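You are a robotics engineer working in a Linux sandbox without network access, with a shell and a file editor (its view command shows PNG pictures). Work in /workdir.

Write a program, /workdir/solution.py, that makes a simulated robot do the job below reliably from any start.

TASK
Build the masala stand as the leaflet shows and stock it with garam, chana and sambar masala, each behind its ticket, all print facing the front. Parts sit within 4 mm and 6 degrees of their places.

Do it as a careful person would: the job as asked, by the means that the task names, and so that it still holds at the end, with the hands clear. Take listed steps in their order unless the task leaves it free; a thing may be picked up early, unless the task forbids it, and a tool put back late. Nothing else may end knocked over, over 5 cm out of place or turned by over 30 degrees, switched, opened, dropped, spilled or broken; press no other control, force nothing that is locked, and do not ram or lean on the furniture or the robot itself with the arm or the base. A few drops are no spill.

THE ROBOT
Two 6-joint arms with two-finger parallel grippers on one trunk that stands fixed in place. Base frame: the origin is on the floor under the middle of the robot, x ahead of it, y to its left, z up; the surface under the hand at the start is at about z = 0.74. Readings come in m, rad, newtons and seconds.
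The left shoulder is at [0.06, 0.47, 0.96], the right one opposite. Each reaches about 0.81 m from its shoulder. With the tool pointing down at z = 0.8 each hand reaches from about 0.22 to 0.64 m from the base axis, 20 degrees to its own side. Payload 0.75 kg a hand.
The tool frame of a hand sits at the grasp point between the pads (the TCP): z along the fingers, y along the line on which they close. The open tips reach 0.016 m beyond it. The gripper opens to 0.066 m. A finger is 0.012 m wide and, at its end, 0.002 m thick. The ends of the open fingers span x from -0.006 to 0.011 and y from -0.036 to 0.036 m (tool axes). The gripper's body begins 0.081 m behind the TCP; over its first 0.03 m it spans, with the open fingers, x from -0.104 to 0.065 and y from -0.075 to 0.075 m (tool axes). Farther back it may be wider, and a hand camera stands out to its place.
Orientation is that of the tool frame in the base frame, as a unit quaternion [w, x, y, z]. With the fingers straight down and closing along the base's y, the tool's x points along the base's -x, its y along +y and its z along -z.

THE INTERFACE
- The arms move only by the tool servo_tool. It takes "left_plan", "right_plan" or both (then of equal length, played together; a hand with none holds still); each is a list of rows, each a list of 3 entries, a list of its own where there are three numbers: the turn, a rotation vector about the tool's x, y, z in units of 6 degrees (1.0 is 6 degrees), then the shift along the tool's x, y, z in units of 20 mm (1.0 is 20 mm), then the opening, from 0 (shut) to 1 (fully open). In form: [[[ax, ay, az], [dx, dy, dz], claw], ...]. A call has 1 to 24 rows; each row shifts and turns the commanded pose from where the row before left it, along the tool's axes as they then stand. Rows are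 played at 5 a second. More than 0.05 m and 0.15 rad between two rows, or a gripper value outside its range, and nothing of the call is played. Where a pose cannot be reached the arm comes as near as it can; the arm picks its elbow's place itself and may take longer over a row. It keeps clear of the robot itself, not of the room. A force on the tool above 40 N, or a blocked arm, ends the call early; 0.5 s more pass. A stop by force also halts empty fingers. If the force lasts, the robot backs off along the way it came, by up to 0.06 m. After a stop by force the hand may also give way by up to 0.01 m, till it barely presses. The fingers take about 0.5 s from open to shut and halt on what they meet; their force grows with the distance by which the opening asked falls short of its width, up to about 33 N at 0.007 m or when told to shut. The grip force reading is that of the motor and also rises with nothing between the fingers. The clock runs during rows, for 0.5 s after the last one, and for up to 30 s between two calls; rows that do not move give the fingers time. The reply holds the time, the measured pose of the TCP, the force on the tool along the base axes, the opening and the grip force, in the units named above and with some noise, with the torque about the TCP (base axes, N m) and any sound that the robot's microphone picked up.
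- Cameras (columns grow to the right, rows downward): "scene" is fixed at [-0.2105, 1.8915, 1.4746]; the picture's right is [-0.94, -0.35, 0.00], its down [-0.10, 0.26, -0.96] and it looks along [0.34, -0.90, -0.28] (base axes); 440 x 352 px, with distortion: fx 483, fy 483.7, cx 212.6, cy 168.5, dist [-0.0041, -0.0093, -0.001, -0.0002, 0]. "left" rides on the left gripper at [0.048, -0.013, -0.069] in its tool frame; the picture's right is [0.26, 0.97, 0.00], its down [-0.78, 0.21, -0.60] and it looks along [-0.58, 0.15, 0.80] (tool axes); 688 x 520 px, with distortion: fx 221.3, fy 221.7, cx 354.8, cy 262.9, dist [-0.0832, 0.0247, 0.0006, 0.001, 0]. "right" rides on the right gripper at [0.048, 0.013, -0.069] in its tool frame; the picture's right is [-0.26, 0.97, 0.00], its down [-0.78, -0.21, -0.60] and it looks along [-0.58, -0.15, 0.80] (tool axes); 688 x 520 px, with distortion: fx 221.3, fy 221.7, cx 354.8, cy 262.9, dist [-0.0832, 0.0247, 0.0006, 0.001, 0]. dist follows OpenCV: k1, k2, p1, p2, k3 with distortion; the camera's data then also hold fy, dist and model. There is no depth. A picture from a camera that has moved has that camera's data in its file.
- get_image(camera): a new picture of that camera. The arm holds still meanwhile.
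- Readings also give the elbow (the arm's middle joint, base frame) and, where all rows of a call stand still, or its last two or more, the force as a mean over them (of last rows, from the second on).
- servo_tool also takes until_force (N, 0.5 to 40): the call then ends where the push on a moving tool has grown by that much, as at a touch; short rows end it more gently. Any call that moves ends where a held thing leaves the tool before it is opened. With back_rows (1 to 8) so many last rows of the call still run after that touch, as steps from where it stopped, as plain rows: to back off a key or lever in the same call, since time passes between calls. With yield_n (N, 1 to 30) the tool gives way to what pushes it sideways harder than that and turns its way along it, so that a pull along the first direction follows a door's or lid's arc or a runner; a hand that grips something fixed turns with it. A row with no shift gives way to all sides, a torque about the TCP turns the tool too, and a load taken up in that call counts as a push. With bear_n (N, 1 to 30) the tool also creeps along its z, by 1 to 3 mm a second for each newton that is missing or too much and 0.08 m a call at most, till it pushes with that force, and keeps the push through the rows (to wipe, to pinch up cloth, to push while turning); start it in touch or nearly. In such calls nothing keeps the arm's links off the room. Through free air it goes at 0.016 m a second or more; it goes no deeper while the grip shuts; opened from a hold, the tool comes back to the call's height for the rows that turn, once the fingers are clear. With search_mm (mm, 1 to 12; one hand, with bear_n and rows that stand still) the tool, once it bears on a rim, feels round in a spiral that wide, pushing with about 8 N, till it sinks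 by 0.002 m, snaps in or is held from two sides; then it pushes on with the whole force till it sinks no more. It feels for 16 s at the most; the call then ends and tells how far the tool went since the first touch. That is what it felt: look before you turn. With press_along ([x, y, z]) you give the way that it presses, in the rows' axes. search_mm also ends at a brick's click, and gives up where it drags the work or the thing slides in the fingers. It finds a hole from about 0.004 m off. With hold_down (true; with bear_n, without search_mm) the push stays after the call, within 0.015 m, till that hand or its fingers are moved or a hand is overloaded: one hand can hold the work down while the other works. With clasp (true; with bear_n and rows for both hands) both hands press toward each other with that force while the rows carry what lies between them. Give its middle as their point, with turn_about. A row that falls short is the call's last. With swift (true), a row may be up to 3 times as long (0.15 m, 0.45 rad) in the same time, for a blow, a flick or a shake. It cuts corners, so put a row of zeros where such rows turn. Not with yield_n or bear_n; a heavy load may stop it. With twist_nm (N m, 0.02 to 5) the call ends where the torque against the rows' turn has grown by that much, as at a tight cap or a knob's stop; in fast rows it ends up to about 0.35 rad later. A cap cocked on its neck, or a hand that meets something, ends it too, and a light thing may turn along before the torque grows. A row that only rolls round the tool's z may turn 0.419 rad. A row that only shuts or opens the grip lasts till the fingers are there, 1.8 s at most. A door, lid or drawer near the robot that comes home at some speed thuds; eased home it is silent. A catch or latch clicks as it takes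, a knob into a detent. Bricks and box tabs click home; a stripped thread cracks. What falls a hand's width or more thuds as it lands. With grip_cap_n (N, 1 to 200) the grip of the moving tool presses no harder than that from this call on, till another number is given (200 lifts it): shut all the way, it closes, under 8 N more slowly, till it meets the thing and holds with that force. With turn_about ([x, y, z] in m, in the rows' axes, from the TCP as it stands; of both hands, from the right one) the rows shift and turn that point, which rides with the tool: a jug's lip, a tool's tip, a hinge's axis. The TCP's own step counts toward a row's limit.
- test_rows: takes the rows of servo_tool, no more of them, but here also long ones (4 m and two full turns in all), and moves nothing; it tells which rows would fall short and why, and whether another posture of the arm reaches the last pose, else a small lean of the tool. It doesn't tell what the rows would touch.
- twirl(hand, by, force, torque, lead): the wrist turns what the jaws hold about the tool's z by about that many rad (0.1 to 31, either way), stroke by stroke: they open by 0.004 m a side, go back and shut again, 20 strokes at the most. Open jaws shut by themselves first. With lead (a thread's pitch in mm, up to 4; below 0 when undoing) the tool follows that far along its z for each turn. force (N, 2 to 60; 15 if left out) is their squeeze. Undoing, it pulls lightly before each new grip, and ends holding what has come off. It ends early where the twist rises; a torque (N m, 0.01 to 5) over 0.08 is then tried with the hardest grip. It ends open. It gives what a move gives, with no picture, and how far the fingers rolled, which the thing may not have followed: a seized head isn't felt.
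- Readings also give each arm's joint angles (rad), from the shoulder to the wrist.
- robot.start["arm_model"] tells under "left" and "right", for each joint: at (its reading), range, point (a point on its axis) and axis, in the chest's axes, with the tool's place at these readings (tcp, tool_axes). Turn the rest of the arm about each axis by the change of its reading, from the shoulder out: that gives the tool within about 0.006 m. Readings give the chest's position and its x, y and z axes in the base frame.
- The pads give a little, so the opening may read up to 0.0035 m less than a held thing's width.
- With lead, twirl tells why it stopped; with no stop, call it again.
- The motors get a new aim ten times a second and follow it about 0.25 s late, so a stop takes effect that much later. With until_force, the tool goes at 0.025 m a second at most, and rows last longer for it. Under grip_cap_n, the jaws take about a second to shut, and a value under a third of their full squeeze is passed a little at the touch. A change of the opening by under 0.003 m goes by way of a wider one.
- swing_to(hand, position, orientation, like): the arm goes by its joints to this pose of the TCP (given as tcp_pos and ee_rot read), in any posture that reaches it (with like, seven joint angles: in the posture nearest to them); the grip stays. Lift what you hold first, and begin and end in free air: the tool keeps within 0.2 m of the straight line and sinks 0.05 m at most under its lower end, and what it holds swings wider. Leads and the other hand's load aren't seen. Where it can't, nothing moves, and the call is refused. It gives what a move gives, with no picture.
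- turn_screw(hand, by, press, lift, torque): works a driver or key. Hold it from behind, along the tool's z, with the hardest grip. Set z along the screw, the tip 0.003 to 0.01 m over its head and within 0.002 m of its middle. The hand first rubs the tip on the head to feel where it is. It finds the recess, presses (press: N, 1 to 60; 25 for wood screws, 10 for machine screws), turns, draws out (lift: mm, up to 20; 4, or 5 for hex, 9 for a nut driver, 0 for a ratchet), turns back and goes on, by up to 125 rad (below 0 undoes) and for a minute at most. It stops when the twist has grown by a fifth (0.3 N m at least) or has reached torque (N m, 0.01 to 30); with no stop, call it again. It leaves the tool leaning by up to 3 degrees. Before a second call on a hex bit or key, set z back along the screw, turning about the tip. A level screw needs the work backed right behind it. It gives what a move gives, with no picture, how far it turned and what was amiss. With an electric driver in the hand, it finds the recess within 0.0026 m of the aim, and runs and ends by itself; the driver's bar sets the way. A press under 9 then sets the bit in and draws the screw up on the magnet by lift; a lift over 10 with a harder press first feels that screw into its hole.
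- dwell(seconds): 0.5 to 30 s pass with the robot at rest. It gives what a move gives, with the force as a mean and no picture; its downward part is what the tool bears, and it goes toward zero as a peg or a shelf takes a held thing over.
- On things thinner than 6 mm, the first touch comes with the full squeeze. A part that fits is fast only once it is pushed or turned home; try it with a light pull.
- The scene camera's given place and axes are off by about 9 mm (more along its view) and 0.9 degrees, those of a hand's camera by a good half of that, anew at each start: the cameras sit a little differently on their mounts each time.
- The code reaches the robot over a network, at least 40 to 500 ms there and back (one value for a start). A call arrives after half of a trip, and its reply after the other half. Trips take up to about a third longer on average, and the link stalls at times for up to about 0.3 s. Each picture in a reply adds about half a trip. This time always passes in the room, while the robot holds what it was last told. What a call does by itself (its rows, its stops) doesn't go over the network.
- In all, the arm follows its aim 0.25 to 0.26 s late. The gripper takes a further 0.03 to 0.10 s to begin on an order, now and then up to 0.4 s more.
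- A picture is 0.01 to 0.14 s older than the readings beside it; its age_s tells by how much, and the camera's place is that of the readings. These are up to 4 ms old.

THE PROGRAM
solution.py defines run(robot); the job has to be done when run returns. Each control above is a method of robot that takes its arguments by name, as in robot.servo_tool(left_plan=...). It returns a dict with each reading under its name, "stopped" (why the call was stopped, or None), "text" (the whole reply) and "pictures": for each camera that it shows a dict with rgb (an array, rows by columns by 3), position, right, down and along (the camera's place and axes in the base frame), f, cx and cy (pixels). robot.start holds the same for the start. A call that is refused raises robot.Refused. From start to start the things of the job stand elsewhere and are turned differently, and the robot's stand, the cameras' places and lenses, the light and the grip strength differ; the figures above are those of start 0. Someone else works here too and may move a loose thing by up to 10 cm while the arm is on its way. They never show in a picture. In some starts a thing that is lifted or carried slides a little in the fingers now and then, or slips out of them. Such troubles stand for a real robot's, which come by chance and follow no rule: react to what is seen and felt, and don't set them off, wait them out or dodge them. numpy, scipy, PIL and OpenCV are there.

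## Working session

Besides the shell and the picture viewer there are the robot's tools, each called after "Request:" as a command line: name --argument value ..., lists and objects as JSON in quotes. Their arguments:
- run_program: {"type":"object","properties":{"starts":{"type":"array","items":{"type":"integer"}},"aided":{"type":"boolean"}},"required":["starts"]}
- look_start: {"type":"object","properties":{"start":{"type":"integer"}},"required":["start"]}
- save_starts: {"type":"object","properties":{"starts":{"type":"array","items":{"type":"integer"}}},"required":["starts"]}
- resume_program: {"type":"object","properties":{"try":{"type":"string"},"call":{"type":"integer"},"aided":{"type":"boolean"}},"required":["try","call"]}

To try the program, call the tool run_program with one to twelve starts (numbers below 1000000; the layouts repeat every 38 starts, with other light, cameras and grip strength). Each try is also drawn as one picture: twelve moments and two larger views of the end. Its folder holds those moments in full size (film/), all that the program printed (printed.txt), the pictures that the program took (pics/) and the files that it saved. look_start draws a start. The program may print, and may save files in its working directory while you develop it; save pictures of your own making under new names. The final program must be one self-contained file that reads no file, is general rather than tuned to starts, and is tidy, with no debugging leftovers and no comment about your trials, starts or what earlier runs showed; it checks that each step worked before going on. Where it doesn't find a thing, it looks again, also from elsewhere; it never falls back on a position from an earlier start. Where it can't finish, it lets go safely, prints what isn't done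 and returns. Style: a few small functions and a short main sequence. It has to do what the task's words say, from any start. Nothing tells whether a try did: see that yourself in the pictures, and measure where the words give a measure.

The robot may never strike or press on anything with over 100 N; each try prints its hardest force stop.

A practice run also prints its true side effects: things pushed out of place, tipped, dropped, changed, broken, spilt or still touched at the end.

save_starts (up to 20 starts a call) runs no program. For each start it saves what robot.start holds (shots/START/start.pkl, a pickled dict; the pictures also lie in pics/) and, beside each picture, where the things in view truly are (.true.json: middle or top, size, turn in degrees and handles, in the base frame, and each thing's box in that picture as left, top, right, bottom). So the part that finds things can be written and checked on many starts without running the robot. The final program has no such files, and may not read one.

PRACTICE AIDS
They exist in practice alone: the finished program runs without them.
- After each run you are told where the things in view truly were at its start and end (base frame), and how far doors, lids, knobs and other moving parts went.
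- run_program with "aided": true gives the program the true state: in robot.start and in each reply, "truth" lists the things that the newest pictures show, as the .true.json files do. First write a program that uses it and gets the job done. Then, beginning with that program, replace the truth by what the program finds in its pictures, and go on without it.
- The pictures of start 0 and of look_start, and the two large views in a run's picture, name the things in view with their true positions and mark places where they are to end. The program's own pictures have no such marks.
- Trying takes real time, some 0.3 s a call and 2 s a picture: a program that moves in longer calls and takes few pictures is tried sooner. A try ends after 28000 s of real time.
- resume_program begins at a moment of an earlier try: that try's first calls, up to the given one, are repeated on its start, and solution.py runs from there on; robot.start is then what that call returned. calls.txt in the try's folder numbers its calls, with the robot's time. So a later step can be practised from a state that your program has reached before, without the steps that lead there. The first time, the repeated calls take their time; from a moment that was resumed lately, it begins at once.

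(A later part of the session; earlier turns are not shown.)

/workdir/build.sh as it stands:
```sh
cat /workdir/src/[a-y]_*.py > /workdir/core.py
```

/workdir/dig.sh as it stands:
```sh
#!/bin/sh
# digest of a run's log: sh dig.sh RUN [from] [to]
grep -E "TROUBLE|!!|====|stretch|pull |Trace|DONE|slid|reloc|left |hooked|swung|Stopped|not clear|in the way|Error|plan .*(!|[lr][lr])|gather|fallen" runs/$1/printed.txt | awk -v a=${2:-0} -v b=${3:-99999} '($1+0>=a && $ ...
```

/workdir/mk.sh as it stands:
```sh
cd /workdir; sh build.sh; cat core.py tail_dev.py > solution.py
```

Request:
run_program --starts '[156,157,161,163,166,169,174,177,180,185]' --aided true

```text
start 156: the program ran to its end; ended at 2252 s after 1010 calls; force stops 0; side effects: none; picture: runs/032_start156/film.png
truly, at the start (base frame, m): stepped stand base middle [0.535, 0.038, 0.78], turned -89.0 degrees; lane divider middle [0.586, -0.182, 0.802], turned -97.0 degrees; lane divider middle [0.582, -0.218, 0.802], turned -97.0 degrees; lane divider middle [0.577, -0.254, 0.802], turned -97.0 degrees; lane divider middle [0.572, -0.289, 0.802], turned -97.0 degrees; header post middle [0.401, -0.393, 0.838], turned -73.0 degrees; header post middle [0.448, -0.378, 0.838], turned -73.0 degrees; header sign middle [0.372, 0.021, 0.775], turned -86.0 degrees; ticket rail middle [0.29, 0.032, 0.75], turned 94.0 degrees; price ticket middle [0.38, -0.206, 0.767], turned -80.0 degrees; price ticket middle [0.42, -0.199, 0.767], turned -80.0 degrees; price ticket middle [0.341, -0.213, 0.767], turned -80.0 degrees; organic chana masala box middle [0.302, 0.297, 0.795], turned -94.0 degrees; organic garam masala box middle [0.368, 0.581, 0.795], turned -107.0 degrees; organic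 sambar masala box middle [0.365, 0.408, 0.795], turned -95.0 degrees; organic garam masala box middle [0.51, 0.311, 0.795], turned -7.0 degrees
truly, at the end (base frame, m): stepped stand base middle [0.372, 0.044, 0.78], turned -83.0 degrees; lane divider middle [0.359, 0.181, 0.808], turned -84.0 degrees; lane divider middle [0.369, 0.09, 0.808], turned -84.0 degrees; lane divider middle [0.39, -0.093, 0.808], turned -83.0 degrees; lane divider middle [0.38, -0.001, 0.808], turned -83.0 degrees; header post middle [0.49, -0.058, 0.862], turned 7.0 degrees; header post middle [0.464, 0.17, 0.862], turned -173.0 degrees; header sign middle [0.476, 0.056, 0.97], turned -83.0 degrees; ticket rail middle [0.268, 0.033, 0.766], turned 97.0 degrees; price ticket middle [0.257, 0.124, 0.785], turned -84.0 degrees; price ticket middle [0.268, 0.033, 0.785], turned -83.0 degrees; price ticket middle [0.279, -0.058, 0.785], turned -83.0 degrees; organic chana masala box middle [0.378, 0.044, 0.842], turned -83.0 degrees; organic garam masala box middle [0.367, 0.136, 0.842], turned -84.0 degrees; organic sambar masala box middle [0.329, -0.053, 0.817], turned -84.0 degrees; organic garam masala box middle [0.31, 0.128, 0.817], turned -83.0 degrees

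start 157: the program ran to its end; ended at 1432 s after 508 calls; force stops 0; side effects: none; picture: runs/032_start157/film.png
truly, at the start (base frame, m): stepped stand base middle [0.588, 0.083, 0.78], turned -96.0 degrees; lane divider middle [0.555, -0.138, 0.802], turned -88.0 degrees; lane divider middle [0.556, -0.174, 0.802], turned -88.0 degrees; lane divider middle [0.558, -0.21, 0.802], turned -88.0 degrees; lane divider middle [0.559, -0.246, 0.802], turned -88.0 degrees; header post middle [0.613, -0.35, 0.838], turned -85.0 degrees; header post middle [0.663, -0.346, 0.838], turned -85.0 degrees; header sign middle [0.406, 0.08, 0.775], turned -87.0 degrees; ticket rail middle [0.344, 0.069, 0.75], turned 93.0 degrees; price ticket middle [0.385, -0.166, 0.767], turned -91.0 degrees; price ticket middle [0.425, -0.167, 0.767], turned -91.0 degrees; price ticket middle [0.345, -0.165, 0.767], turned -91.0 degrees; organic chana masala box middle [0.348, 0.297, 0.795], turned -177.0 degrees; organic garam masala box middle [0.369, 0.457, 0.795], turned 51.0 degrees; organic sambar masala box middle [0.354, 0.563, 0.795], turned -14.0 degrees; organic garam masala box middle [0.711, 0.358, 0.795], turned 96.0 degrees
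truly, at the end (base frame, m): stepped stand base middle [0.588, 0.083, 0.78], turned -96.0 degrees; lane divider middle [0.555, -0.138, 0.802], turned -88.0 degrees; lane divider middle [0.556, -0.174, 0.802], turned -88.0 degrees; lane divider middle [0.558, -0.21, 0.802], turned -88.0 degrees; lane divider middle [0.559, -0.246, 0.802], turned -88.0 degrees; header post middle [0.613, -0.35, 0.838], turned -85.0 degrees; header sign middle [0.406, 0.08, 0.775], turned -87.0 degrees; ticket rail middle [0.344, 0.069, 0.75], turned 93.0 degrees; price ticket middle [0.385, -0.166, 0.767], turned -91.0 degrees; price ticket middle [0.425, -0.167, 0.767], turned -91.0 degrees; price ticket middle [0.345, -0.165, 0.767], turned -91.0 degrees; organic chana masala box middle [0.348, 0.297, 0.795], turned -177.0 degrees; organic garam masala box middle [0.369, 0.457, 0.795], turned 51.0 degrees; organic sambar masala box middle [0.354, 0.563, 0.795], turned -14.0 degrees; organic garam masala box middle [0.711, 0.358, 0.795], turned 96.0 degrees; organic chana masala box middle [0.59, 0.623, 0.795], turned 16.0 degrees

start 161: the program ran to its end; ended at 2346 s after 1111 calls; force stops 0; side effects: none; picture: runs/032_start161/film.png
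truly, at the start (base frame, m): stepped stand base middle [0.64, -0.081, 0.78], turned 176.0 degrees; lane divider middle [0.583, -0.279, 0.802], turned -91.0 degrees; lane divider middle [0.582, -0.315, 0.802], turned -91.0 degrees; lane divider middle [0.581, -0.351, 0.802], turned -91.0 degrees; lane divider middle [0.581, -0.387, 0.802], turned -91.0 degrees; header post middle [0.493, -0.46, 0.838], turned -93.0 degrees; header post middle [0.543, -0.463, 0.838], turned -93.0 degrees; header sign middle [0.342, -0.014, 0.775], turned -90.0 degrees; ticket rail middle [0.295, -0.111, 0.75], turned -88.0 degrees; price ticket middle [0.389, -0.347, 0.767], turned -60.0 degrees; price ticket middle [0.423, -0.327, 0.767], turned -60.0 degrees; price ticket middle [0.354, -0.367, 0.767], turned -60.0 degrees; organic chana masala box middle [0.297, 0.244, 0.795], turned 8.0 degrees; organic garam masala box middle [0.387, 0.413, 0.795], turned 140.0 degrees; organic sambar masala box middle [0.389, 0.309, 0.795], turned -81.0 degrees; organic garam masala box middle [0.504, 0.124, 0.795], turned -117.0 degrees
truly, at the end (base frame, m): stepped stand base middle [0.396, -0.083, 0.78], turned -179.0 degrees; lane divider middle [0.258, -0.086, 0.808], turned -179.0 degrees; lane divider middle [0.35, -0.085, 0.808], turned -179.0 degrees; lane divider middle [0.442, -0.083, 0.808], turned -179.0 degrees; lane divider middle [0.534, -0.081, 0.808], turned -179.0 degrees; header post middle [0.284, -0.19, 0.862], turned -89.0 degrees; header post middle [0.514, -0.185, 0.862], turned -89.0 degrees; header sign middle [0.398, -0.187, 0.97], turned -179.0 degrees; ticket rail middle [0.393, 0.024, 0.766], turned 1.0 degrees; price ticket middle [0.486, 0.026, 0.785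], turned -179.0 degrees; price ticket middle [0.393, 0.024, 0.785], turned -179.0 degrees; price ticket middle [0.301, 0.022, 0.785], turned -179.0 degrees; organic chana masala box middle [0.396, -0.03, 0.817], turned -180.0 degrees; organic garam masala box middle [0.489, -0.141, 0.867], turned -179.0 degrees; organic sambar masala box middle [0.304, -0.032, 0.817], turned -179.0 degrees; organic garam masala box middle [0.488, -0.082, 0.842], turned -179.0 degrees

start 163: the program ran to its end; ended at 1111 s after 458 calls; force stops 0; side effects: none; picture: runs/032_start163/film.png
truly, at the start (base frame, m): stepped stand base middle [0.565, -0.009, 0.78], turned 85.0 degrees; lane divider middle [0.571, -0.215, 0.802], turned -91.0 degrees; lane divider middle [0.57, -0.251, 0.802], turned -91.0 degrees; lane divider middle [0.57, -0.287, 0.802], turned -91.0 degrees; lane divider middle [0.569, -0.323, 0.802], turned -91.0 degrees; header post middle [0.516, -0.442, 0.838], turned -93.0 degrees; header post middle [0.566, -0.445, 0.838], turned -93.0 degrees; header sign middle [0.394, -0.052, 0.775], turned -92.0 degrees; ticket rail middle [0.326, -0.016, 0.75], turned -90.0 degrees; price ticket middle [0.383, -0.284, 0.767], turned -82.0 degrees; price ticket middle [0.423, -0.279, 0.767], turned -82.0 degrees; price ticket middle [0.343, -0.29, 0.767], turned -82.0 degrees; organic chana masala box middle [0.341, 0.215, 0.795], turned -32.0 degrees; organic garam masala box middle [0.322, 0.382, 0.795], turned 102.0 degrees; organic sambar masala box middle [0.602, 0.485, 0.795], turned 177.0 degrees; organic garam masala box middle [0.483, 0.255, 0.795], turned -89.0 degrees
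truly, at the end (base frame, m): stepped stand base middle [0.378, -0.012, 0.78], turned 92.0 degrees; lane divider middle [0.381, -0.149, 0.809], turned 92.0 degrees; lane divider middle [0.371, 0.126, 0.807], turned 92.0 degrees; lane divider middle [0.377, -0.058, 0.808], turned 92.0 degrees; lane divider middle [0.376, 0.035, 0.808], turned 92.0 degrees; header post middle [0.516, -0.442, 0.838], turned -93.0 degrees; header post middle [0.566, -0.445, 0.838], turned -93.0 degrees; header sign middle [0.505, -0.558, 0.775], turned 1.0 degrees; ticket rail middle [0.485, -0.009, 0.775], turned -89.0 degrees; price ticket middle [0.383, -0.284, 0.767], turned -82.0 degrees; price ticket middle [0.423, -0.279, 0.767], turned -82.0 degrees; price ticket middle [0.343, -0.29, 0.767], turned -82.0 degrees; organic chana masala box middle [0.341, 0.215, 0.795], turned -32.0 degrees; organic garam masala box middle [0.322, 0.382, 0.795], turned 102.0 degrees; organic sambar masala box middle [0.602, 0.485, 0.795], turned 177.0 degrees; organic garam masala box middle [0.483, 0.255, 0.795], turned -89.0 degrees

start 166: the program ran to its end; ended at 2289 s after 1130 calls; force stops 0; side effects: none; picture: runs/032_start166/film.png
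truly, at the start (base frame, m): stepped stand base middle [0.629, 0.08, 0.78], turned -3.0 degrees; lane divider middle [0.621, -0.084, 0.802], turned -91.0 degrees; lane divider middle [0.62, -0.12, 0.802], turned -91.0 degrees; lane divider middle [0.62, -0.156, 0.802], turned -91.0 degrees; lane divider middle [0.619, -0.192, 0.802], turned -91.0 degrees; header post middle [0.529, -0.349, 0.838], turned -71.0 degrees; header post middle [0.576, -0.333, 0.838], turned -71.0 degrees; header sign middle [0.419, 0.05, 0.775], turned -93.0 degrees; ticket rail middle [0.339, 0.056, 0.75], turned -84.0 degrees; price ticket middle [0.369, -0.173, 0.767], turned -97.0 degrees; price ticket middle [0.409, -0.178, 0.767], turned -97.0 degrees; price ticket middle [0.329, -0.168, 0.767], turned -97.0 degrees; organic chana masala box middle [0.365, 0.312, 0.795], turned 91.0 degrees; organic garam masala box middle [0.397, 0.584, 0.795], turned 141.0 degrees; organic sambar masala box middle [0.403, 0.456, 0.795], turned -120.0 degrees; organic garam masala box middle [0.65, 0.516, 0.795], turned 171.0 degrees
truly, at the end (base frame, m): stepped stand base middle [0.432, 0.139, 0.78], turned 1.0 degrees; lane divider middle [0.294, 0.139, 0.808], turned 1.0 degrees; lane divider middle [0.386, 0.141, 0.808], turned 1.0 degrees; lane divider middle [0.478, 0.142, 0.808], turned 1.0 degrees; lane divider middle [0.57, 0.142, 0.808], turned 1.0 degrees; header post middle [0.545, 0.246, 0.862], turned 91.0 degrees; header post middle [0.315, 0.243, 0.862], turned 91.0 degrees; header sign middle [0.429, 0.244, 0.97], turned 0.0 degrees; ticket rail middle [0.434, 0.033, 0.766], turned -179.0 degrees; price ticket middle [0.342, 0.031, 0.785], turned 1.0 degrees; price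 ticket middle [0.434, 0.033, 0.785], turned 1.0 degrees; price ticket middle [0.527, 0.034, 0.785], turned 1.0 degrees; organic chana masala box middle [0.431, 0.143, 0.842], turned 0.0 degrees; organic garam masala box middle [0.341, 0.084, 0.817], turned 0.0 degrees; organic sambar masala box middle [0.521, 0.147, 0.842], turned 1.0 degrees; organic garam masala box middle [0.34, 0.143, 0.842], turned 0.0 degrees

start 169: the program ran to its end; ended at 2807 s after 1382 calls; force stops 0; side effects: none; picture: runs/032_start169/film.png
truly, at the start (base frame, m): stepped stand base middle [0.624, -0.038, 0.78], turned 178.0 degrees; lane divider middle [0.667, -0.216, 0.802], turned -93.0 degrees; lane divider middle [0.665, -0.252, 0.802], turned -93.0 degrees; lane divider middle [0.663, -0.288, 0.802], turned -93.0 degrees; lane divider middle [0.662, -0.324, 0.802], turned -93.0 degrees; header post middle [0.454, -0.366, 0.838], turned -99.0 degrees; header post middle [0.503, -0.374, 0.838], turned -99.0 degrees; header sign middle [0.411, 0.012, 0.775], turned -91.0 degrees; ticket rail middle [0.353, -0.016, 0.75], turned -89.0 degrees; price ticket middle [0.428, -0.26, 0.767], turned -86.0 degrees; price ticket middle [0.468, -0.257, 0.767], turned -86.0 degrees; price ticket middle [0.388, -0.263, 0.767], turned -86.0 degrees; organic chana masala box middle [0.339, 0.196, 0.795], turned 3.0 degrees; organic garam masala box middle [0.334, 0.292, 0.795], turned -97.0 degrees; organic sambar masala box middle [0.359, 0.494, 0.795], turned -139.0 degrees; organic garam masala box middle [0.481, 0.148, 0.795], turned 50.0 degrees
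truly, at the end (base frame, m): stepped stand base middle [0.43, -0.031, 0.78], turned 180.0 degrees; lane divider middle [0.384, -0.032, 0.808], turned 180.0 degrees; lane divider middle [0.292, -0.032, 0.808], turned 180.0 degrees; lane divider middle [0.476, -0.033, 0.808], turned 180.0 degrees; lane divider middle [0.568, -0.033, 0.808], turned 180.0 degrees; header post middle [0.545, -0.136, 0.862], turned 180.0 degrees; header post middle [0.315, -0.136, 0.862], turned -90.0 degrees; header sign middle [0.43, -0.135, 0.97], turned 180.0 degrees; ticket rail middle [0.431, 0.076, 0.766], turned 0.0 degrees; price ticket middle [0.522, 0.076, 0.785], turned -180.0 degrees; price ticket middle [0.431, 0.076, 0.785], turned 180.0 degrees; price ticket middle [0.339, 0.076, 0.785], turned 180.0 degrees; organic chana masala box middle [0.43, -0.034, 0.842], turned -180.0 degrees; organic garam masala box middle [0.522, 0.022, 0.817], turned 180.0 degrees; organic sambar masala box middle [0.339, 0.022, 0.817], turned 180.0 degrees; organic garam masala box middle [0.523, -0.093, 0.867], turned 180.0 degrees

start 174: the program ran to its end; ended at 2087 s after 1116 calls; force stops 0; side effects: none; picture: runs/032_start174/film.png
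truly, at the start (base frame, m): stepped stand base middle [0.538, 0.08, 0.78], turned -90.0 degrees; lane divider middle [0.549, -0.127, 0.802], turned -83.0 degrees; lane divider middle [0.553, -0.162, 0.802], turned -83.0 degrees; lane divider middle [0.558, -0.198, 0.802], turned -83.0 degrees; lane divider middle [0.562, -0.234, 0.802], turned -83.0 degrees; header post middle [0.481, -0.341, 0.838], turned -61.0 degrees; header post middle [0.524, -0.316, 0.838], turned -61.0 degrees; header sign middle [0.354, 0.076, 0.775], turned -92.0 degrees; ticket rail middle [0.29, 0.146, 0.75], turned -93.0 degrees; price ticket middle [0.363, -0.168, 0.767], turned -90.0 degrees; price ticket middle [0.403, -0.167, 0.767], turned -90.0 degrees; price ticket middle [0.323, -0.168, 0.767], turned -90.0 degrees; organic chana masala box middle [0.298, 0.373, 0.795], turned 153.0 degrees; organic garam masala box middle [0.285, 0.507, 0.795], turned -91.0 degrees; organic sambar masala box middle [0.423, 0.568, 0.795], turned 114.0 degrees; organic garam masala box middle [0.46, 0.295, 0.795], turned -172.0 degrees
truly, at the end (base frame, m): stepped stand base middle [0.382, 0.055, 0.78], turned -82.0 degrees; lane divider middle [0.377, 0.1, 0.808], turned -82.0 degrees; lane divider middle [0.365, 0.192, 0.808], turned -82.0 degrees; lane divider middle [0.402, -0.082, 0.808], turned -82.0 degrees; lane divider middle [0.39, 0.009, 0.808], turned -82.0 degrees; header post middle [0.502, -0.045, 0.862], turned 8.0 degrees; header post middle [0.47, 0.183, 0.862], turned 98.0 degrees; header sign middle [0.485, 0.069, 0.97], turned -82.0 degrees; ticket rail middle [0.277, 0.04, 0.766], turned -82.0 degrees; price ticket middle [0.264, 0.131, 0.785], turned -82.0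 degrees; price ticket middle [0.277, 0.039, 0.785], turned -82.0 degrees; price ticket middle [0.29, -0.051, 0.785], turned -82.0 degrees; organic chana masala box middle [0.331, 0.046, 0.817], turned -82.0 degrees; organic garam masala box middle [0.374, 0.146, 0.842], turned -82.0 degrees; organic sambar masala box middle [0.342, -0.04, 0.817], turned -82.0 degrees; organic garam masala box middle [0.316, 0.139, 0.817], turned -82.0 degrees

start 177: the program ran to its end; ended at 2996 s after 1310 calls; force stops 0; side effects: none; picture: runs/032_start177/film.png
truly, at the start (base frame, m): stepped stand base middle [0.631, -0.108, 0.78], turned 180.0 degrees; lane divider middle [0.654, -0.284, 0.802], turned -86.0 degrees; lane divider middle [0.656, -0.32, 0.802], turned -86.0 degrees; lane divider middle [0.659, -0.356, 0.802], turned -86.0 degrees; lane divider middle [0.661, -0.392, 0.802], turned -86.0 degrees; header post middle [0.455, -0.46, 0.838], turned -116.0 degrees; header post middle [0.5, -0.482, 0.838], turned -116.0 degrees; header sign middle [0.411, -0.047, 0.775], turned -101.0 degrees; ticket rail middle [0.319, -0.03, 0.75], turned 85.0 degrees; price ticket middle [0.428, -0.339, 0.767], turned -98.0 degrees; price ticket middle [0.467, -0.344, 0.767], turned -98.0 degrees; price ticket middle [0.388, -0.334, 0.767], turned -98.0 degrees; organic chana masala box middle [0.367, 0.218, 0.795], turned -87.0 degrees; organic garam masala box middle [0.502, 0.093, 0.795], turned 77.0 degrees; organic sambar masala box middle [0.662, 0.413, 0.795], turned 162.0 degrees; organic garam masala box middle [0.432, 0.314, 0.795], turned 82.0 degrees
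truly, at the end (base frame, m): stepped stand base middle [0.427, -0.119, 0.78], turned -176.0 degrees; lane divider middle [0.29, -0.131, 0.808], turned -175.0 degrees; lane divider middle [0.382, -0.124, 0.808], turned -176.0 degrees; lane divider middle [0.474, -0.117, 0.808], turned -176.0 degrees; lane divider middle [0.565, -0.109, 0.808], turned -176.0 degrees; header post middle [0.55, -0.214, 0.862], turned -176.0 degrees; header post middle [0.32, -0.232, 0.862], turned -176.0 degrees; header sign middle [0.434, -0.222, 0.97], turned -175.0 degrees; ticket rail middle [0.419, -0.014, 0.766], turned 4.0 degrees; price ticket middle [0.511, -0.007, 0.785], turned -176.0 degrees; price ticket middle [0.419, -0.014, 0.785], turned -176.0 degrees; price ticket middle [0.328, -0.021, 0.785], turned -176.0 degrees; organic chana masala box middle [0.427, -0.122, 0.842], turned -176.0 degrees; organic garam masala box middle [0.523, -0.173, 0.867], turned -176.0 degrees; organic sambar masala box middle [0.335, -0.128, 0.842], turned -176.0 degrees; organic garam masala box middle [0.519, -0.114, 0.842], turned -176.0 degrees

start 180: the program ran to its end; ended at 3545 s after 1561 calls; force stops 4, the hardest at 42 N; side effects: none; picture: runs/032_start180/film.png
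truly, at the start (base frame, m): stepped stand base middle [0.595, -0.062, 0.78], turned -177.0 degrees; lane divider middle [0.585, -0.234, 0.802], turned -96.0 degrees; lane divider middle [0.581, -0.27, 0.802], turned -96.0 degrees; lane divider middle [0.578, -0.306, 0.802], turned -96.0 degrees; lane divider middle [0.574, -0.342, 0.802], turned -96.0 degrees; header post middle [0.478, -0.457, 0.838], turned -66.0 degrees; header post middle [0.524, -0.436, 0.838], turned -66.0 degrees; header sign middle [0.396, -0.054, 0.775], turned -91.0 degrees; ticket rail middle [0.337, -0.009, 0.75], turned -85.0 degrees; price ticket middle [0.401, -0.334, 0.767], turned -90.0 degrees; price ticket middle [0.441, -0.333, 0.767], turned -90.0 degrees; price ticket middle [0.361, -0.334, 0.767], turned -90.0 degrees; organic chana masala box middle [0.357, 0.253, 0.795], turned -72.0 degrees; organic garam masala box middle [0.334, 0.482, 0.795], turned 89.0 degrees; organic sambar masala box middle [0.337, 0.4, 0.795], turned 172.0 degrees; organic garam masala box middle [0.515, 0.229, 0.795], turned 84.0 degrees
truly, at the end (base frame, m): stepped stand base middle [0.429, -0.064, 0.78], turned -174.0 degrees; lane divider middle [0.292, -0.079, 0.808], turned -175.0 degrees; lane divider middle [0.384, -0.07, 0.808], turned -175.0 degrees; lane divider middle [0.476, -0.061, 0.808], turned -174.0 degrees; lane divider middle [0.567, -0.052, 0.808], turned -175.0 degrees; header post middle [0.478, -0.457, 0.838], turned -66.0 degrees; header post middle [0.524, -0.436, 0.838], turned -66.0 degrees; header sign middle [0.485, -0.544, 0.775], turned -15.0 degrees; ticket rail middle [0.42, 0.042, 0.766], turned 5.0 degrees; price ticket middle [0.511, 0.051, 0.785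], turned -174.0 degrees; price ticket middle [0.42, 0.042, 0.785], turned -175.0 degrees; price ticket middle [0.329, 0.032, 0.785], turned -175.0 degrees; organic chana masala box middle [0.429, -0.066, 0.842], turned -174.0 degrees; organic garam masala box middle [0.33, 0.497, 0.795], turned 75.0 degrees; organic sambar masala box middle [0.332, -0.02, 0.817], turned 6.0 degrees; organic garam masala box middle [0.516, -0.001, 0.817], turned -174.0 degrees

start 185: the program ran to its end; ended at 2066 s after 1039 calls; force stops 0; side effects: none; picture: runs/032_start185/film.png
truly, at the start (base frame, m): stepped stand base middle [0.535, -0.006, 0.78], turned -92.0 degrees; lane divider middle [0.515, -0.225, 0.802], turned -90.0 degrees; lane divider middle [0.515, -0.261, 0.802], turned -90.0 degrees; lane divider middle [0.515, -0.297, 0.802], turned -90.0 degrees; lane divider middle [0.515, -0.333, 0.802], turned -90.0 degrees; header post middle [0.524, -0.411, 0.838], turned -115.0 degrees; header post middle [0.569, -0.432, 0.838], turned -115.0 degrees; header sign middle [0.372, -0.036, 0.775], turned -88.0 degrees; ticket rail middle [0.324, -0.002, 0.75], turned -90.0 degrees; price ticket middle [0.314, -0.251, 0.767], turned -89.0 degrees; price ticket middle [0.354, -0.25, 0.767], turned -89.0 degrees; price ticket middle [0.274, -0.251, 0.767], turned -89.0 degrees; organic chana masala box middle [0.303, 0.322, 0.795], turned -110.0 degrees; organic garam masala box middle [0.356, 0.459, 0.795], turned -166.0 degrees; organic sambar masala box middle [0.386, 0.364, 0.795], turned -81.0 degrees; organic garam masala box middle [0.471, 0.265, 0.795], turned 73.0 degrees
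truly, at the end (base frame, m): stepped stand base middle [0.395, 0.006, 0.78], turned -73.0 degrees; lane divider middle [0.382, 0.051, 0.808], turned -73.0 degrees; lane divider middle [0.41, -0.037, 0.808], turned -73.0 degrees; lane divider middle [0.436, -0.125, 0.808], turned -73.0 degrees; lane divider middle [0.356, 0.139, 0.808], turned -73.0 degrees; header post middle [0.529, -0.073, 0.862], turned -163.0 degrees; header post middle [0.463, 0.147, 0.862], turned 17.0 degrees; header sign middle [0.495, 0.038, 0.97], turned -73.0 degrees; ticket rail middle [0.293, -0.024, 0.766], turned -73.0 degrees; price ticket middle [0.266, 0.063, 0.785], turned -73.0 degrees; price ticket middle [0.293, -0.025, 0.785], turned -73.0 degrees; price ticket middle [0.319, -0.112, 0.785], turned -73.0 degrees; organic chana masala box middle [0.344, -0.009, 0.817], turned -73.0 degrees; organic garam masala box middle [0.373, 0.094, 0.842], turned -73.0 degrees; organic sambar masala box middle [0.425, -0.082, 0.842], turned -74.0 degrees; organic garam masala box middle [0.316, 0.078, 0.817], turned -73.0 degrees
```

```bash
cd /workdir; for s in 157 163; do echo == $s; sh dig.sh 032_start$s | head -60; done
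```

```text
== 157

     99 TROUBLE not found on the table: chana 
    200 TROUBLE not found on the table: chana 
    301 TROUBLE not found on the table: chana 
    402 TROUBLE not found on the table: chana 
    506 TROUBLE not found on the table: chana 
    Stopped because not found on the table: chana. Not in place: divider, divider, divider, divider, rail, garam t
    508 DONE
== 163

     66 stretch 0.716
     66 pull right (22, 33.5, 80, 13, 0) to [0.388, -0.018, 1.589] 0.582 ['sign', 'rail']
    97 !!  5 (right hand): the held thing left the tool
     97 TROUBLE the rail slipped out of the fingers 
    127 relocated rail True on None tilt 0 1.7 -0.8 -36.9 | -0.6 -0.4 0.2 r:w0.0 F-1,-4,-1
    210 relocated base True on None tilt 0 -0.5 0.7 0.0 | -0.0 0.0 -0.0 
    210 stretch 0.579
210 divider [46. 2.] t=958 cpu=104
    222 slid divider 0.89 0.9 -0.7 15.0 | 0.1 -0.8 -0.0 => 249 0.92(-1.3,-0.2,-0.0)
249 divider [-46. 2.] t=1123 cpu=109 => 292 0.90(0.0,-0.0,-0.0)
292 divider [138. 2.] t=1278 cpu=114
    292 plan 6.0 divider rl (35,86,28,camdn) (62,97,45,camup)
    303 plan 5.5 divider rl (35,88,28,camdn) (62,97,45,camup)
    330 slid divider 0.85 1.5 0.0 2.6 | 0.1 0.5 0.0 => 350 0.88(-0.3,0.7,-0.0)
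350 divider [-138. 2.] t=1484 cpu=119 => 391 0.91(-0.4,-0.3,-0.0)
391 rail [ 0. -106.] t=1602 => 426 0.94(-0.1,-1.6,8.2)
    426 TROUBLE the rail does not sit in its place 
    455 relocated rail True on base tilt 3 -0.4 0.1 -1.0 | -0.3 0.5 -0.1 
    455 TROUBLE STUCK no way is found to bring the rail 
    455 stretch 0.580
455 rail [ 0. -106.] t=1893
    Stopped because no way is found to bring the rail. Not in place: rail, garam ticket, chana ticket, sambar tick
    458 DONE
```

```bash
cd /workdir && sh dig.sh 032_start180 | head -90; for s in 156 161 166 169 174 177 185; do echo == $s; grep -E "TROUBLE|!!|Stopped|DONE|reloc|inspect|fail" runs/032_start$s/printed.txt | cut -c1-230 | head -20; grep ==== runs/032_start$s/printed.txt | tail -1; done
```

```text
     71 stretch 0.731
     71 pull right (150.7, 2, 55, 18.6, 90) to [0.434, -0.029, -3.208] 0.575 ['sign', 'rail']
     96 TROUBLE the rail has shifted 
    182 relocated base True on None tilt 0 -1.2 -3.0 0.0 | 0.0 0.0 0.3 
    182 stretch 0.576
    182 pull right (70, 33.5, 80, 13, 0) to [0.429, -0.079, 3.168] 0.569 []
    247 relocated base True on None tilt 0 -0.1 -0.1 0.0 | 0.0 -0.0 0.0 
    247 stretch 0.591
    247 pull right (112, 33.5, 80, 13, 0) to [0.423, -0.02, -3.156] 0.575 []
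    261 !!  6 (right hand): the force on the tool passed its limit at 41 N (the readings are from after the stop)
    291 relocated base True on None tilt 0 1.6 -4.0 0.0 | 0.0 0.0 0.2 
    291 stretch 0.588
    291 pull right (112, 33.5, 80, 13, 0) to [0.423, -0.026, -3.15] 0.574 []
    303 !!  6 (right hand): the force on the tool passed its limit at 40 N (the readings are from after the stop)
    333 relocated base True on None tilt 0 1.6 -3.6 0.0 | 0.0 0.0 0.2 
    333 stretch 0.588
    333 pull right (112, 33.5, 80, 13, 0) to [0.422, -0.025, -3.152] 0.573 []
    345 !!  5 (right hand): the force on the tool passed its limit at 42 N (the readings are from after the stop)
    377 relocated base True on None tilt 0 1.1 -3.7 0.0 | 0.0 -0.0 0.1 
    377 stretch 0.588
    377 pull right (112, -24.5, 55, 13, 0) to [0.426, -0.024, -3.149] 0.578 []
    388 !!  5 (right hand): the force on the tool passed its limit at 40 N (the readings are from after the stop)
    420 relocated base True on None tilt 0 -2.0 -4.4 0.0 | 0.0 -0.0 -0.4 
420 divider [-138. 2.] t=1662 cpu=115
    420 plan 9.3 divider rl (62,97,20,camdn) (-35,60,60,camdn)
    432 plan 8.8 divider rl (61,97,20,camdn) (-35,60,60,camdn)
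    472 slid divider 0.80 0.0 -0.1 -0.0 | 0.0 0.1 -0.0 => 476 0.87(0.1,0.2,-0.0)
476 divider [-46. 2.] t=1915 cpu=120 => 517 0.88(-0.5,0.4,-0.0)
517 divider [46. 2.] t=2076 cpu=125
    578 TROUBLE the divider does not go in 
    578 plan 9.9 divider rlr (35,85,54,camdn) (62,97,90,camup) (35,86,0,camup)
    598 plan 4.8 divider lr (65,92,90,camup) (35,86,0,camup) => 643 0.82(-1.4,-0.2,0.0)
643 divider [138. 2.] t=2689 cpu=139 => 682 0.83(-0.2,-0.4,-0.0)
682 rail [ 0. -106.] t=2812
    707 slid rail 0.87 -21.2 0.1 3.3 | 0.1 -0.1 0.0
    711 slid rail 0.96 -6.8 0.1 1.3 | 0.1 0.3 -0.1
    733 TROUBLE the rail does not go in 
    733 plan 12.9 rail lrl (33,16,13,camdn) (-45,16,60,camup) (0,16,20,camdn)
    752 plan 5.3 rail rl (-46,15,60,camup) (0,16,20,camdn) => 791 0.82(-0.2,-0.4,0.0)
791 garam ticket [ -92. -106.]
    791 plan 8.1 garam ticket rl (-16,32,35,camdn) (16,32,28,camup)
    805 plan 6.8 garam ticket rl (-18,32,35,camdn) (16,32,28,camup)
    831 slid garam ticket 0.77 -3.0 0.0 -1.3 | -0.2 0.8 -0.1 => 847 0.78(0.4,0.1,-0.0)
847 chana ticket [ 0. -106.]
    847 plan 7.7 chana ticket rl (-16,32,45,camdn) (16,32,20,camup)
    862 plan 6.2 chana ticket rl (-18,32,44,camdn) (16,32,20,camup) => 904 0.62(-0.5,-0.8,2.2)
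904 sambar ticket [ 92. -106.] => 938 0.76(0.3,0.3,2.4)
938 garam [-92. -53.5] t=3746 cpu=178 => 982 0.72(-0.3,0.4,-0.0)
982 chana [ 0. -53.5] t=3882 => 1018 0.85(-0.5,-2.0,-0.0)
1018 sambar [ 92. -53.5] t=4012 => 1058 0.69(0.3,0.1,-0.0)
1058 garam [-92. 4.5] t=4144 cpu=198
    1058 plan 11.6 garam rlr (0,95,20,camdn) (-25,60,90,camup) (0,95,35,camdn)
    1070 plan 11.1 garam rlr (2,96,21,camdn) (-25,60,90,camup) (0,95,35,camdn)
    1087 plan 4.8 garam lr (-26,59,90,camup) (0,95,35,camdn)
    1091 slid garam 0.79 -0.3 0.0 1.1 | 0.0 1.6 0.0
    1133 TROUBLE the garam does not go in  => 1158 0.78(0.3,-1.7,0.1)
1158 chana [0. 4.5] t=4572 cpu=212
    1158 plan 6.3 chana lr (-22,95,45,camup) (22,95,28,camdn)
    1169 plan 5.2 chana lr (-22,94,45,camup) (22,95,28,camdn) => 1222 0.79(0.7,-2.6,0.0)
1222 sambar [92. 4.5] t=4814 cpu=220 => 1262 0.79(-0.3,0.8,-0.0)
1262 garam [-92. 62.] t=4958 cpu=228
    1262 plan 11.5 garam rlr (0,95,20,camdn) (-25,60,90,camup) (0,95,28,camdn)
    1267 TROUBLE the garam is not where it was 
    1279 relocated garam True on post rack tilt 1 -191.1 119.8 40.7 | 1.1 -0.1 -68.7 
    1282 plan 11.0 garam rlr (0,95,10,camdn) (-25,60,90,camup) (0,95,28,camdn)
    1292 TROUBLE the fingers did not close on the garam (opening 0 mm) 
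    1311 relocated garam False on None tilt 3 0.0 0.0 0.0 | 0.0 0.0 0.0 r:w0.0 F-4,0,-1
    1311 TROUBLE the garam is not to be seen 
    1330 relocated garam False on None tilt 3 0.0 0.0 0.0 | 0.0 0.0 0.0 r:w0.0 F-4,-2,-1
    1330 TROUBLE the garam is not to be seen 
    1349 relocated garam False on None tilt 3 0.0 0.0 0.0 | 0.0 0.0 0.0 r:w0.0 F-3,-0,-2
    1349 TROUBLE the garam is not to be seen 
    1349 TROUBLE STUCK the garam is not to be seen 
1349 chana [ 0. 62.] t=5297
    1349 plan 16.2 chana lrlr (22,95,28,camdn) (-22,95,60,camup) (25,60,90,camup) (0,95,0,camup)
    1360 plan 15.4 chana lrlr (21,95,28,camdn) (-22,95,60,camup) (25,60,90,camup) (0,95,0,camup)
    1377 plan 10.3 chana rlr (-25,93,60,camup) (25,60,90,camup) (0,95,0,camup)
    1395 plan 4.7 chana lr (26,50,91,camup) (0,95,0,camup)
    1424 slid chana 0.66 0.2 0.1 -0.0 | -0.0 -1.8 -0.1 => 1444 0.79(0.9,-1.0,-0.0)
1444 sambar [92. 62.] t=5579 cpu=286
    1444 plan 6.9 sambar lr (22,95,40,camdn) (-22,95,10,camup)
    1454 plan 5.8 sambar lr (21,95,40,camdn) (-22,95,10,camup) => 1500 0.84(-0.2,-2.7,0.4)
    1500 stretch 0.517
1500 garam [-92. 62.] t=5764 cpu=295
    1500 plan 11.1 garam rlr (-22,95,0,camdn) (-25,60,90,camup) (0,95,28,camdn)
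    1504 TROUBLE the garam is not where it was 
    1522 relocated garam False on None tilt 3 0.0 0.0 0.0 | -0.0 -0.0 -0.0 
    1522 TROUBLE the garam is not to be seen 
    1541 relocated garam False on None tilt 3 0.0 0.0 0.0 | -0.0 -0.0 -0.0 
== 156
170 relocated base True on None tilt 0 -0.5 -1.3 0.0 | 0.0 0.0 -0.0 
1007 inspect bas:0.77/1434 sig:0.82/920 div:0.89/245 div:0.87/206 div:0.82/178 div:0.88/189 cha:0.83/201 gar:0.79/175 sam:0.76/181 pos:0.81/69 pos:0.73/55 rai:0.84/1053 gar:0.77/465 gar:0.79/461 gar:0.73/398 cha:0.81/566 cha:0.84/
1010 DONE
947 ==== sign [  0. 105.] t=3834 cpu=165
== 161
183 relocated base True on None tilt 0 2.3 -1.5 -0.0 | 0.0 0.0 -0.3 
861 relocated chana True on None tilt 0 -1.7 -0.9 -0.0 | -0.0 -0.0 -3.6 
1108 inspect bas:0.70/1370 sig:0.83/1064 div:0.78/162 div:0.70/278 div:0.72/122 div:0.75/72 cha:0.71/148 gar:0.56/135 sam:0.78/131 pos:0.61/134 pos:0.77/89 rai:0.89/685 gar:0.79/361 gar:0.73/389 gar:0.70/315 cha:0.59/347 cha:0.85/
1111 DONE
1044 ==== sign [  0. 105.] t=3968 cpu=322
== 166
172 relocated base True on None tilt 0 -0.4 -1.2 0.0 | 0.0 0.0 -0.2 
885 relocated chana True on None tilt 0 -7.2 -10.0 -0.0 | 0.0 -0.0 23.3 
1126 inspect bas:0.80/1221 sig:0.86/875 div:0.82/199 div:0.76/271 div:0.77/85 div:0.74/60 cha:0.76/118 gar:0.88/134 sam:0.49/104 pos:0.63/65 pos:0.70/85 rai:0.92/537 gar:0.83/447 gar:0.82/346 gar:0.88/419 cha:0.88/420 cha:0.87/302
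1130 DONE
1067 ==== sign [  0. 105.] t=3915 cpu=208
== 169
171 relocated base True on None tilt 0 -0.1 -1.0 0.0 | 0.0 0.0 -0.0 
237 relocated base True on None tilt 0 -0.5 -0.2 0.0 | -0.0 0.0 0.2 
1114 relocated chana True on None tilt 0 -0.3 -5.2 -0.0 | -0.0 0.0 -14.2 
1313 TROUBLE the sign has shifted || 
1321 TROUBLE the sign has shifted || 
1379 inspect bas:0.75/1304 sig:0.79/1111 div:0.44/228 div:0.72/185 div:0.73/91 div:0.63/66 cha:0.19/133 gar:0.71/111 sam:0.89/118 pos:0.78/98 pos:0.84/117 rai:0.73/628 gar:0.68/229 gar:0.77/314 gar:0.80/357 cha:0.77/391 cha:0.70/3
1382 DONE
1309 ==== sign [  0. 105.] t=4637 cpu=268
== 174
174 relocated base True on None tilt 0 -3.4 2.3 0.0 | 0.0 0.0 -0.6 
337 TROUBLE the divider does not go in || 
445 TROUBLE the sambar ticket does not go in || 
681 TROUBLE the sambar does not go in || 
709 TROUBLE the sambar does not go in || 
1113 inspect bas:0.78/1538 sig:0.71/916 div:0.85/187 div:0.89/246 div:0.77/216 div:0.74/187 cha:0.80/225 gar:0.40/183 sam:0.73/182 pos:0.77/60 pos:0.86/64 rai:0.78/1004 gar:0.70/426 gar:0.65/402 gar:0.77/445 cha:0.81/546 cha:0.75/
1116 DONE
1054 ==== sign [  0. 105.] t=3820 cpu=191
== 177
167 relocated base True on None tilt 0 1.3 -2.0 0.0 | 0.0 -0.0 -0.1 
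390 TROUBLE the divider does not go in || 
588 TROUBLE the ticket rack has shifted || 
1115 relocated sambar True on None tilt 0 -1.9 -2.2 -0.0 | -0.0 -0.0 0.6 
1307 inspect bas:0.63/1323 sig:0.86/993 div:0.76/187 div:0.71/280 div:0.69/110 div:0.69/62 cha:0.54/122 gar:0.46/122 sam:0.50/129 pos:0.71/78 pos:0.65/116 rai:0.76/366 gar:0.76/342 gar:0.71/271 cha:0.77/312 sam:0.62/479 sam:0.66/3
1310 DONE
1250 ==== sign [  0. 105.] t=4910 cpu=252
== 185
171 relocated base True on None tilt 0 -3.6 7.0 0.0 | 0.0 0.0 -0.6 
235 relocated base True on None tilt 0 0.4 0.4 0.0 | 0.0 0.0 -0.1 
1036 inspect bas:0.85/1433 sig:0.88/904 div:0.91/165 div:0.83/230 div:0.87/194 div:0.95/266 cha:0.84/211 gar:0.84/211 sam:0.85/190 pos:0.81/79 pos:0.84/57 rai:0.90/1098 gar:0.79/468 gar:0.82/424 gar:0.86/485 cha:0.82/563 cha:0.80/
1039 DONE
971 ==== sign [  0. 105.] t=3490 cpu=179
```

View /workdir/runs/032_start169/film.png

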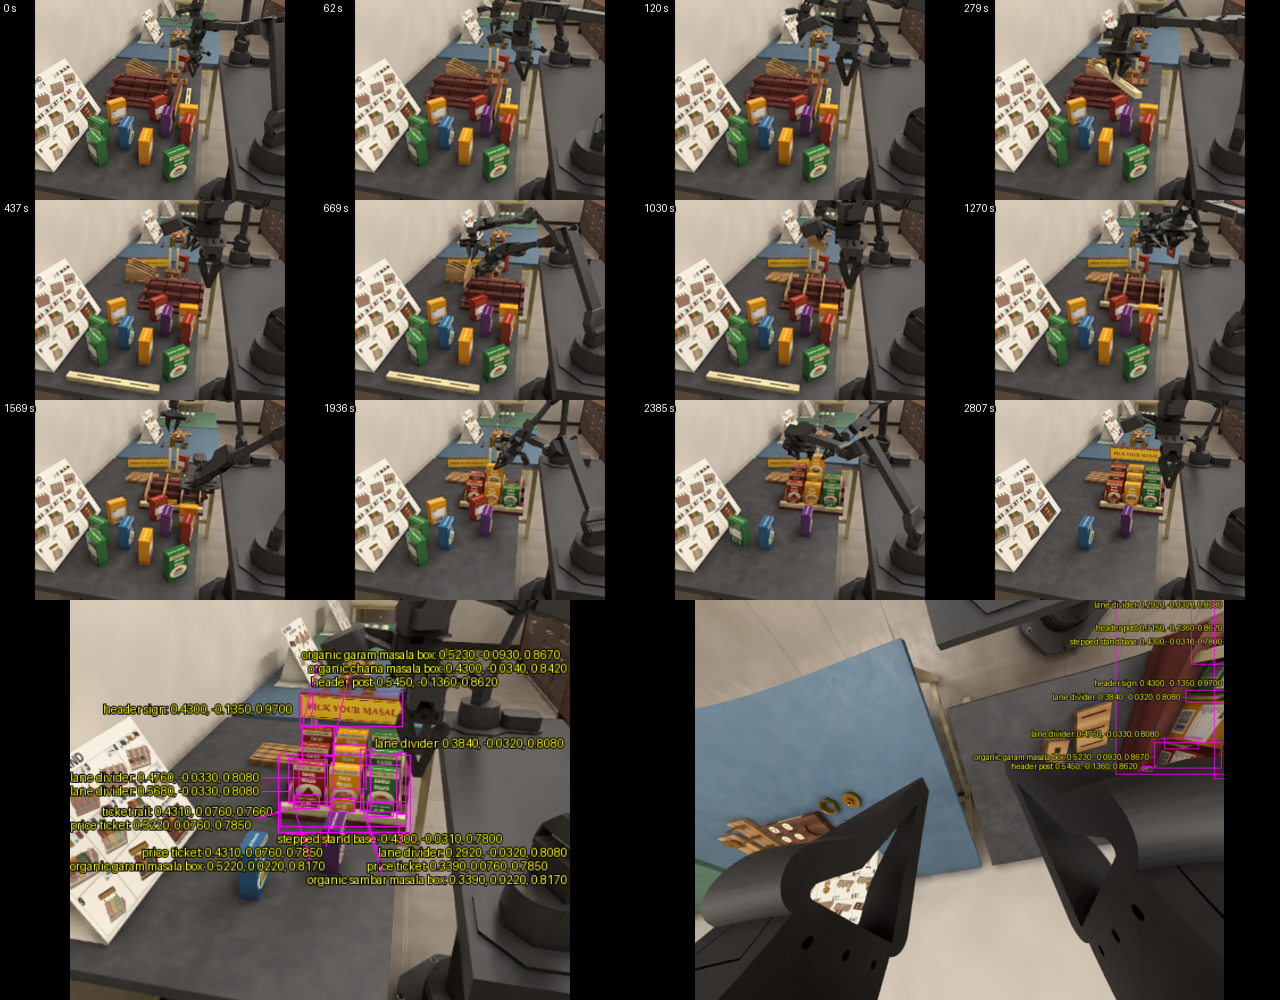

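```bash
cd /workdir && ls runs/032_start169/film | head -20; cat replay.py; cat t39.py; cat mont.py
```

```text
00_0s.png
01_62s.png
02_120s.png
03_279s.png
04_437s.png
05_669s.png
06_1030s.png
07_1270s.png
08_1569s.png
09_1936s.png
10_2385s.png
11_2807s.png
"""pictures and readings of a logged run, by call number"""
import sys,glob,json,os,re,pickle; sys.path.insert(0,'/workdir')
from core import *
import core,devrun
from PIL import Image
class Log:
    def __init__(s,run):
        s.run=run;s.L=pickle.load(open(f'/workdir/runs/{run}/calls.pkl','rb'));s.text=open(f'/workdir/runs/{run}/printed.txt').read().split('\n')
        files=[f for f in sorted(glob.glob(f'/workdir/runs/{run}/pics/*.json'),key=lambda f:int(os.path.basename(f).split('_')[0])) if 'true' not in f and '/000_' not in f]
        s.files=dict(zip([i for i,l in enumerate(s.L) if l[0]=='get_image'],files))
    def pic(s,n):
        d=json.load(open(s.files[n]));d['rgb']=np.array(Image.open(s.files[n][:-4]+'png').convert('RGB'));return d
    def room(s,k):
        class U(pickle.Unpickler):
            def persistent_load(s,k): return getattr(core,k)
        r=U(open(f'/workdir/runs/{s.run}/k{k}.pkl','rb')).load()
        return r[0] if isinstance(r,tuple) else r['room'] if isinstance(r,dict) else r
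    def set(s,room,n):
        j=max(i for i in range(n+1) if s.L[i][0]!='get_image')
        for h in room.hands: h.read(s.L[j][2])
    def view(s,room,n):
        h=room.hands[s.L[n][1]['camera']=='right'];j=max(i for i in range(n+1) if s.L[i][0]!='get_image');h.read(s.L[j][2])
        v=View(h,s.pic(n),h.width);h.q,v.drift=v.q,h.drift;v.place();h.view=v;return v
    def truth(s,n): return next(r['truth'] for _,_,r in s.L[n::-1] if r.get('truth'))
    def gauge(s):
        """true -> own frame"""
        k=min(int(os.path.basename(f)[1:-4]) for f in glob.glob(f'/workdir/runs/{s.run}/k*.pkl'));room=s.room(k)
        P=np.array([t['centre'][:2] for t in s.L[0][2]['truth']]);A=np.array([t.pose[:2,3] for t in room.things]);D=np.linalg.norm(P[:,None]-A,axis=2);Q=A[D.argmin(1)];P,Q=P[D.min(1)<.015],Q[D.min(1)<.015]
        p,q=P-P.mean(0),Q-Q.mean(0);a=np.arctan2((p[:,0]*q[:,1]-p[:,1]*q[:,0]).sum(),(p*q).sum())
        return planar(*Q.mean(0),a,0)@shift(*-P.mean(0))
"""replays the survey of a logged run from its pictures"""
from replay import *
import resource
def prepared(log,k0):
    room=log.room(min(int(os.path.basename(f)[1:-4]) for f in glob.glob(f'runs/{log.run}/k*.pkl')));room.things=[]
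    ns=[n for n in log.files if n>k0]
    for h in room.hands: h.drift=np.eye(4);h.errors=np.zeros(18)
    for h,pair in zip(room.hands[::-1],(ns[:2],ns[2:4])):
        h.mount,fit=fit_mount(h,[log.view(room,n) for n in pair])
    above=[log.view(room,n) for n in ns[4:18]];close=[log.view(room,n) for n in ns[18:28]]
    core.views_of=lambda room,hand,p:[v for v in close if v.arm is hand]
    return room,above+calibrate_arms(room,above)
if __name__=='__main__':
    log=Log(sys.argv[1])
    real=core.confirm
    def confirm(thing,views,scene,wide):
        r=real(thing,views,scene,wide)
        if not r and thing.name=='other' and abs(thing.pose[1,3])<.6: print('  rejected',thing.name,thing.pose[:2,3].round(3).tolist(),round(pin_down(thing,views,scene,.003,[0]),2),round(Obstacles([o for o in scene if o is not thing]).gap([(thing.shape,thing.pose)])*1e3,1))
        return r
    core.confirm=confirm
    for k0 in map(int,sys.argv[2:]):
        room,views=prepared(log,k0)
        for _ in range(2):
            print(k0,take_stock(room,views),devrun.against(room,log.L[0][2]['truth']))
            adjust(views,{t:FIXED if t.carrier else ON_TABLE for t in room.things},radii=(3,2,1.5),arms=room.hands)
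        print('RSS',resource.getrusage(0).ru_maxrss//1024)
import sys,glob
from PIL import Image,ImageDraw
def mont(files,out,cols=3,scale=1.0,rot=True,crop=None):
    ims=[]
    for f in files:
        im=Image.open(f).convert('RGB') if isinstance(f,str) else Image.fromarray(f)
        if rot: im=im.rotate(180)
        if crop: im=im.crop(crop)
        im=im.resize((int(im.width*scale),int(im.height*scale)),Image.LANCZOS)
        if isinstance(f,str): ImageDraw.Draw(im).text((3,3),f.split('/')[-1],fill=(0,255,255))
        ims.append(im)
    w,h=max(i.width for i in ims),max(i.height for i in ims);W=Image.new('RGB',(w*min(cols,len(ims)),h*((len(ims)+cols-1)//cols)))
    for i,im in enumerate(ims): W.paste(im,(i%cols*w,i//cols*h))
    W.save(out)
if __name__=='__main__':
    mont(sys.argv[3:],'v/a.png',int(sys.argv[1]),float(sys.argv[2]))
```

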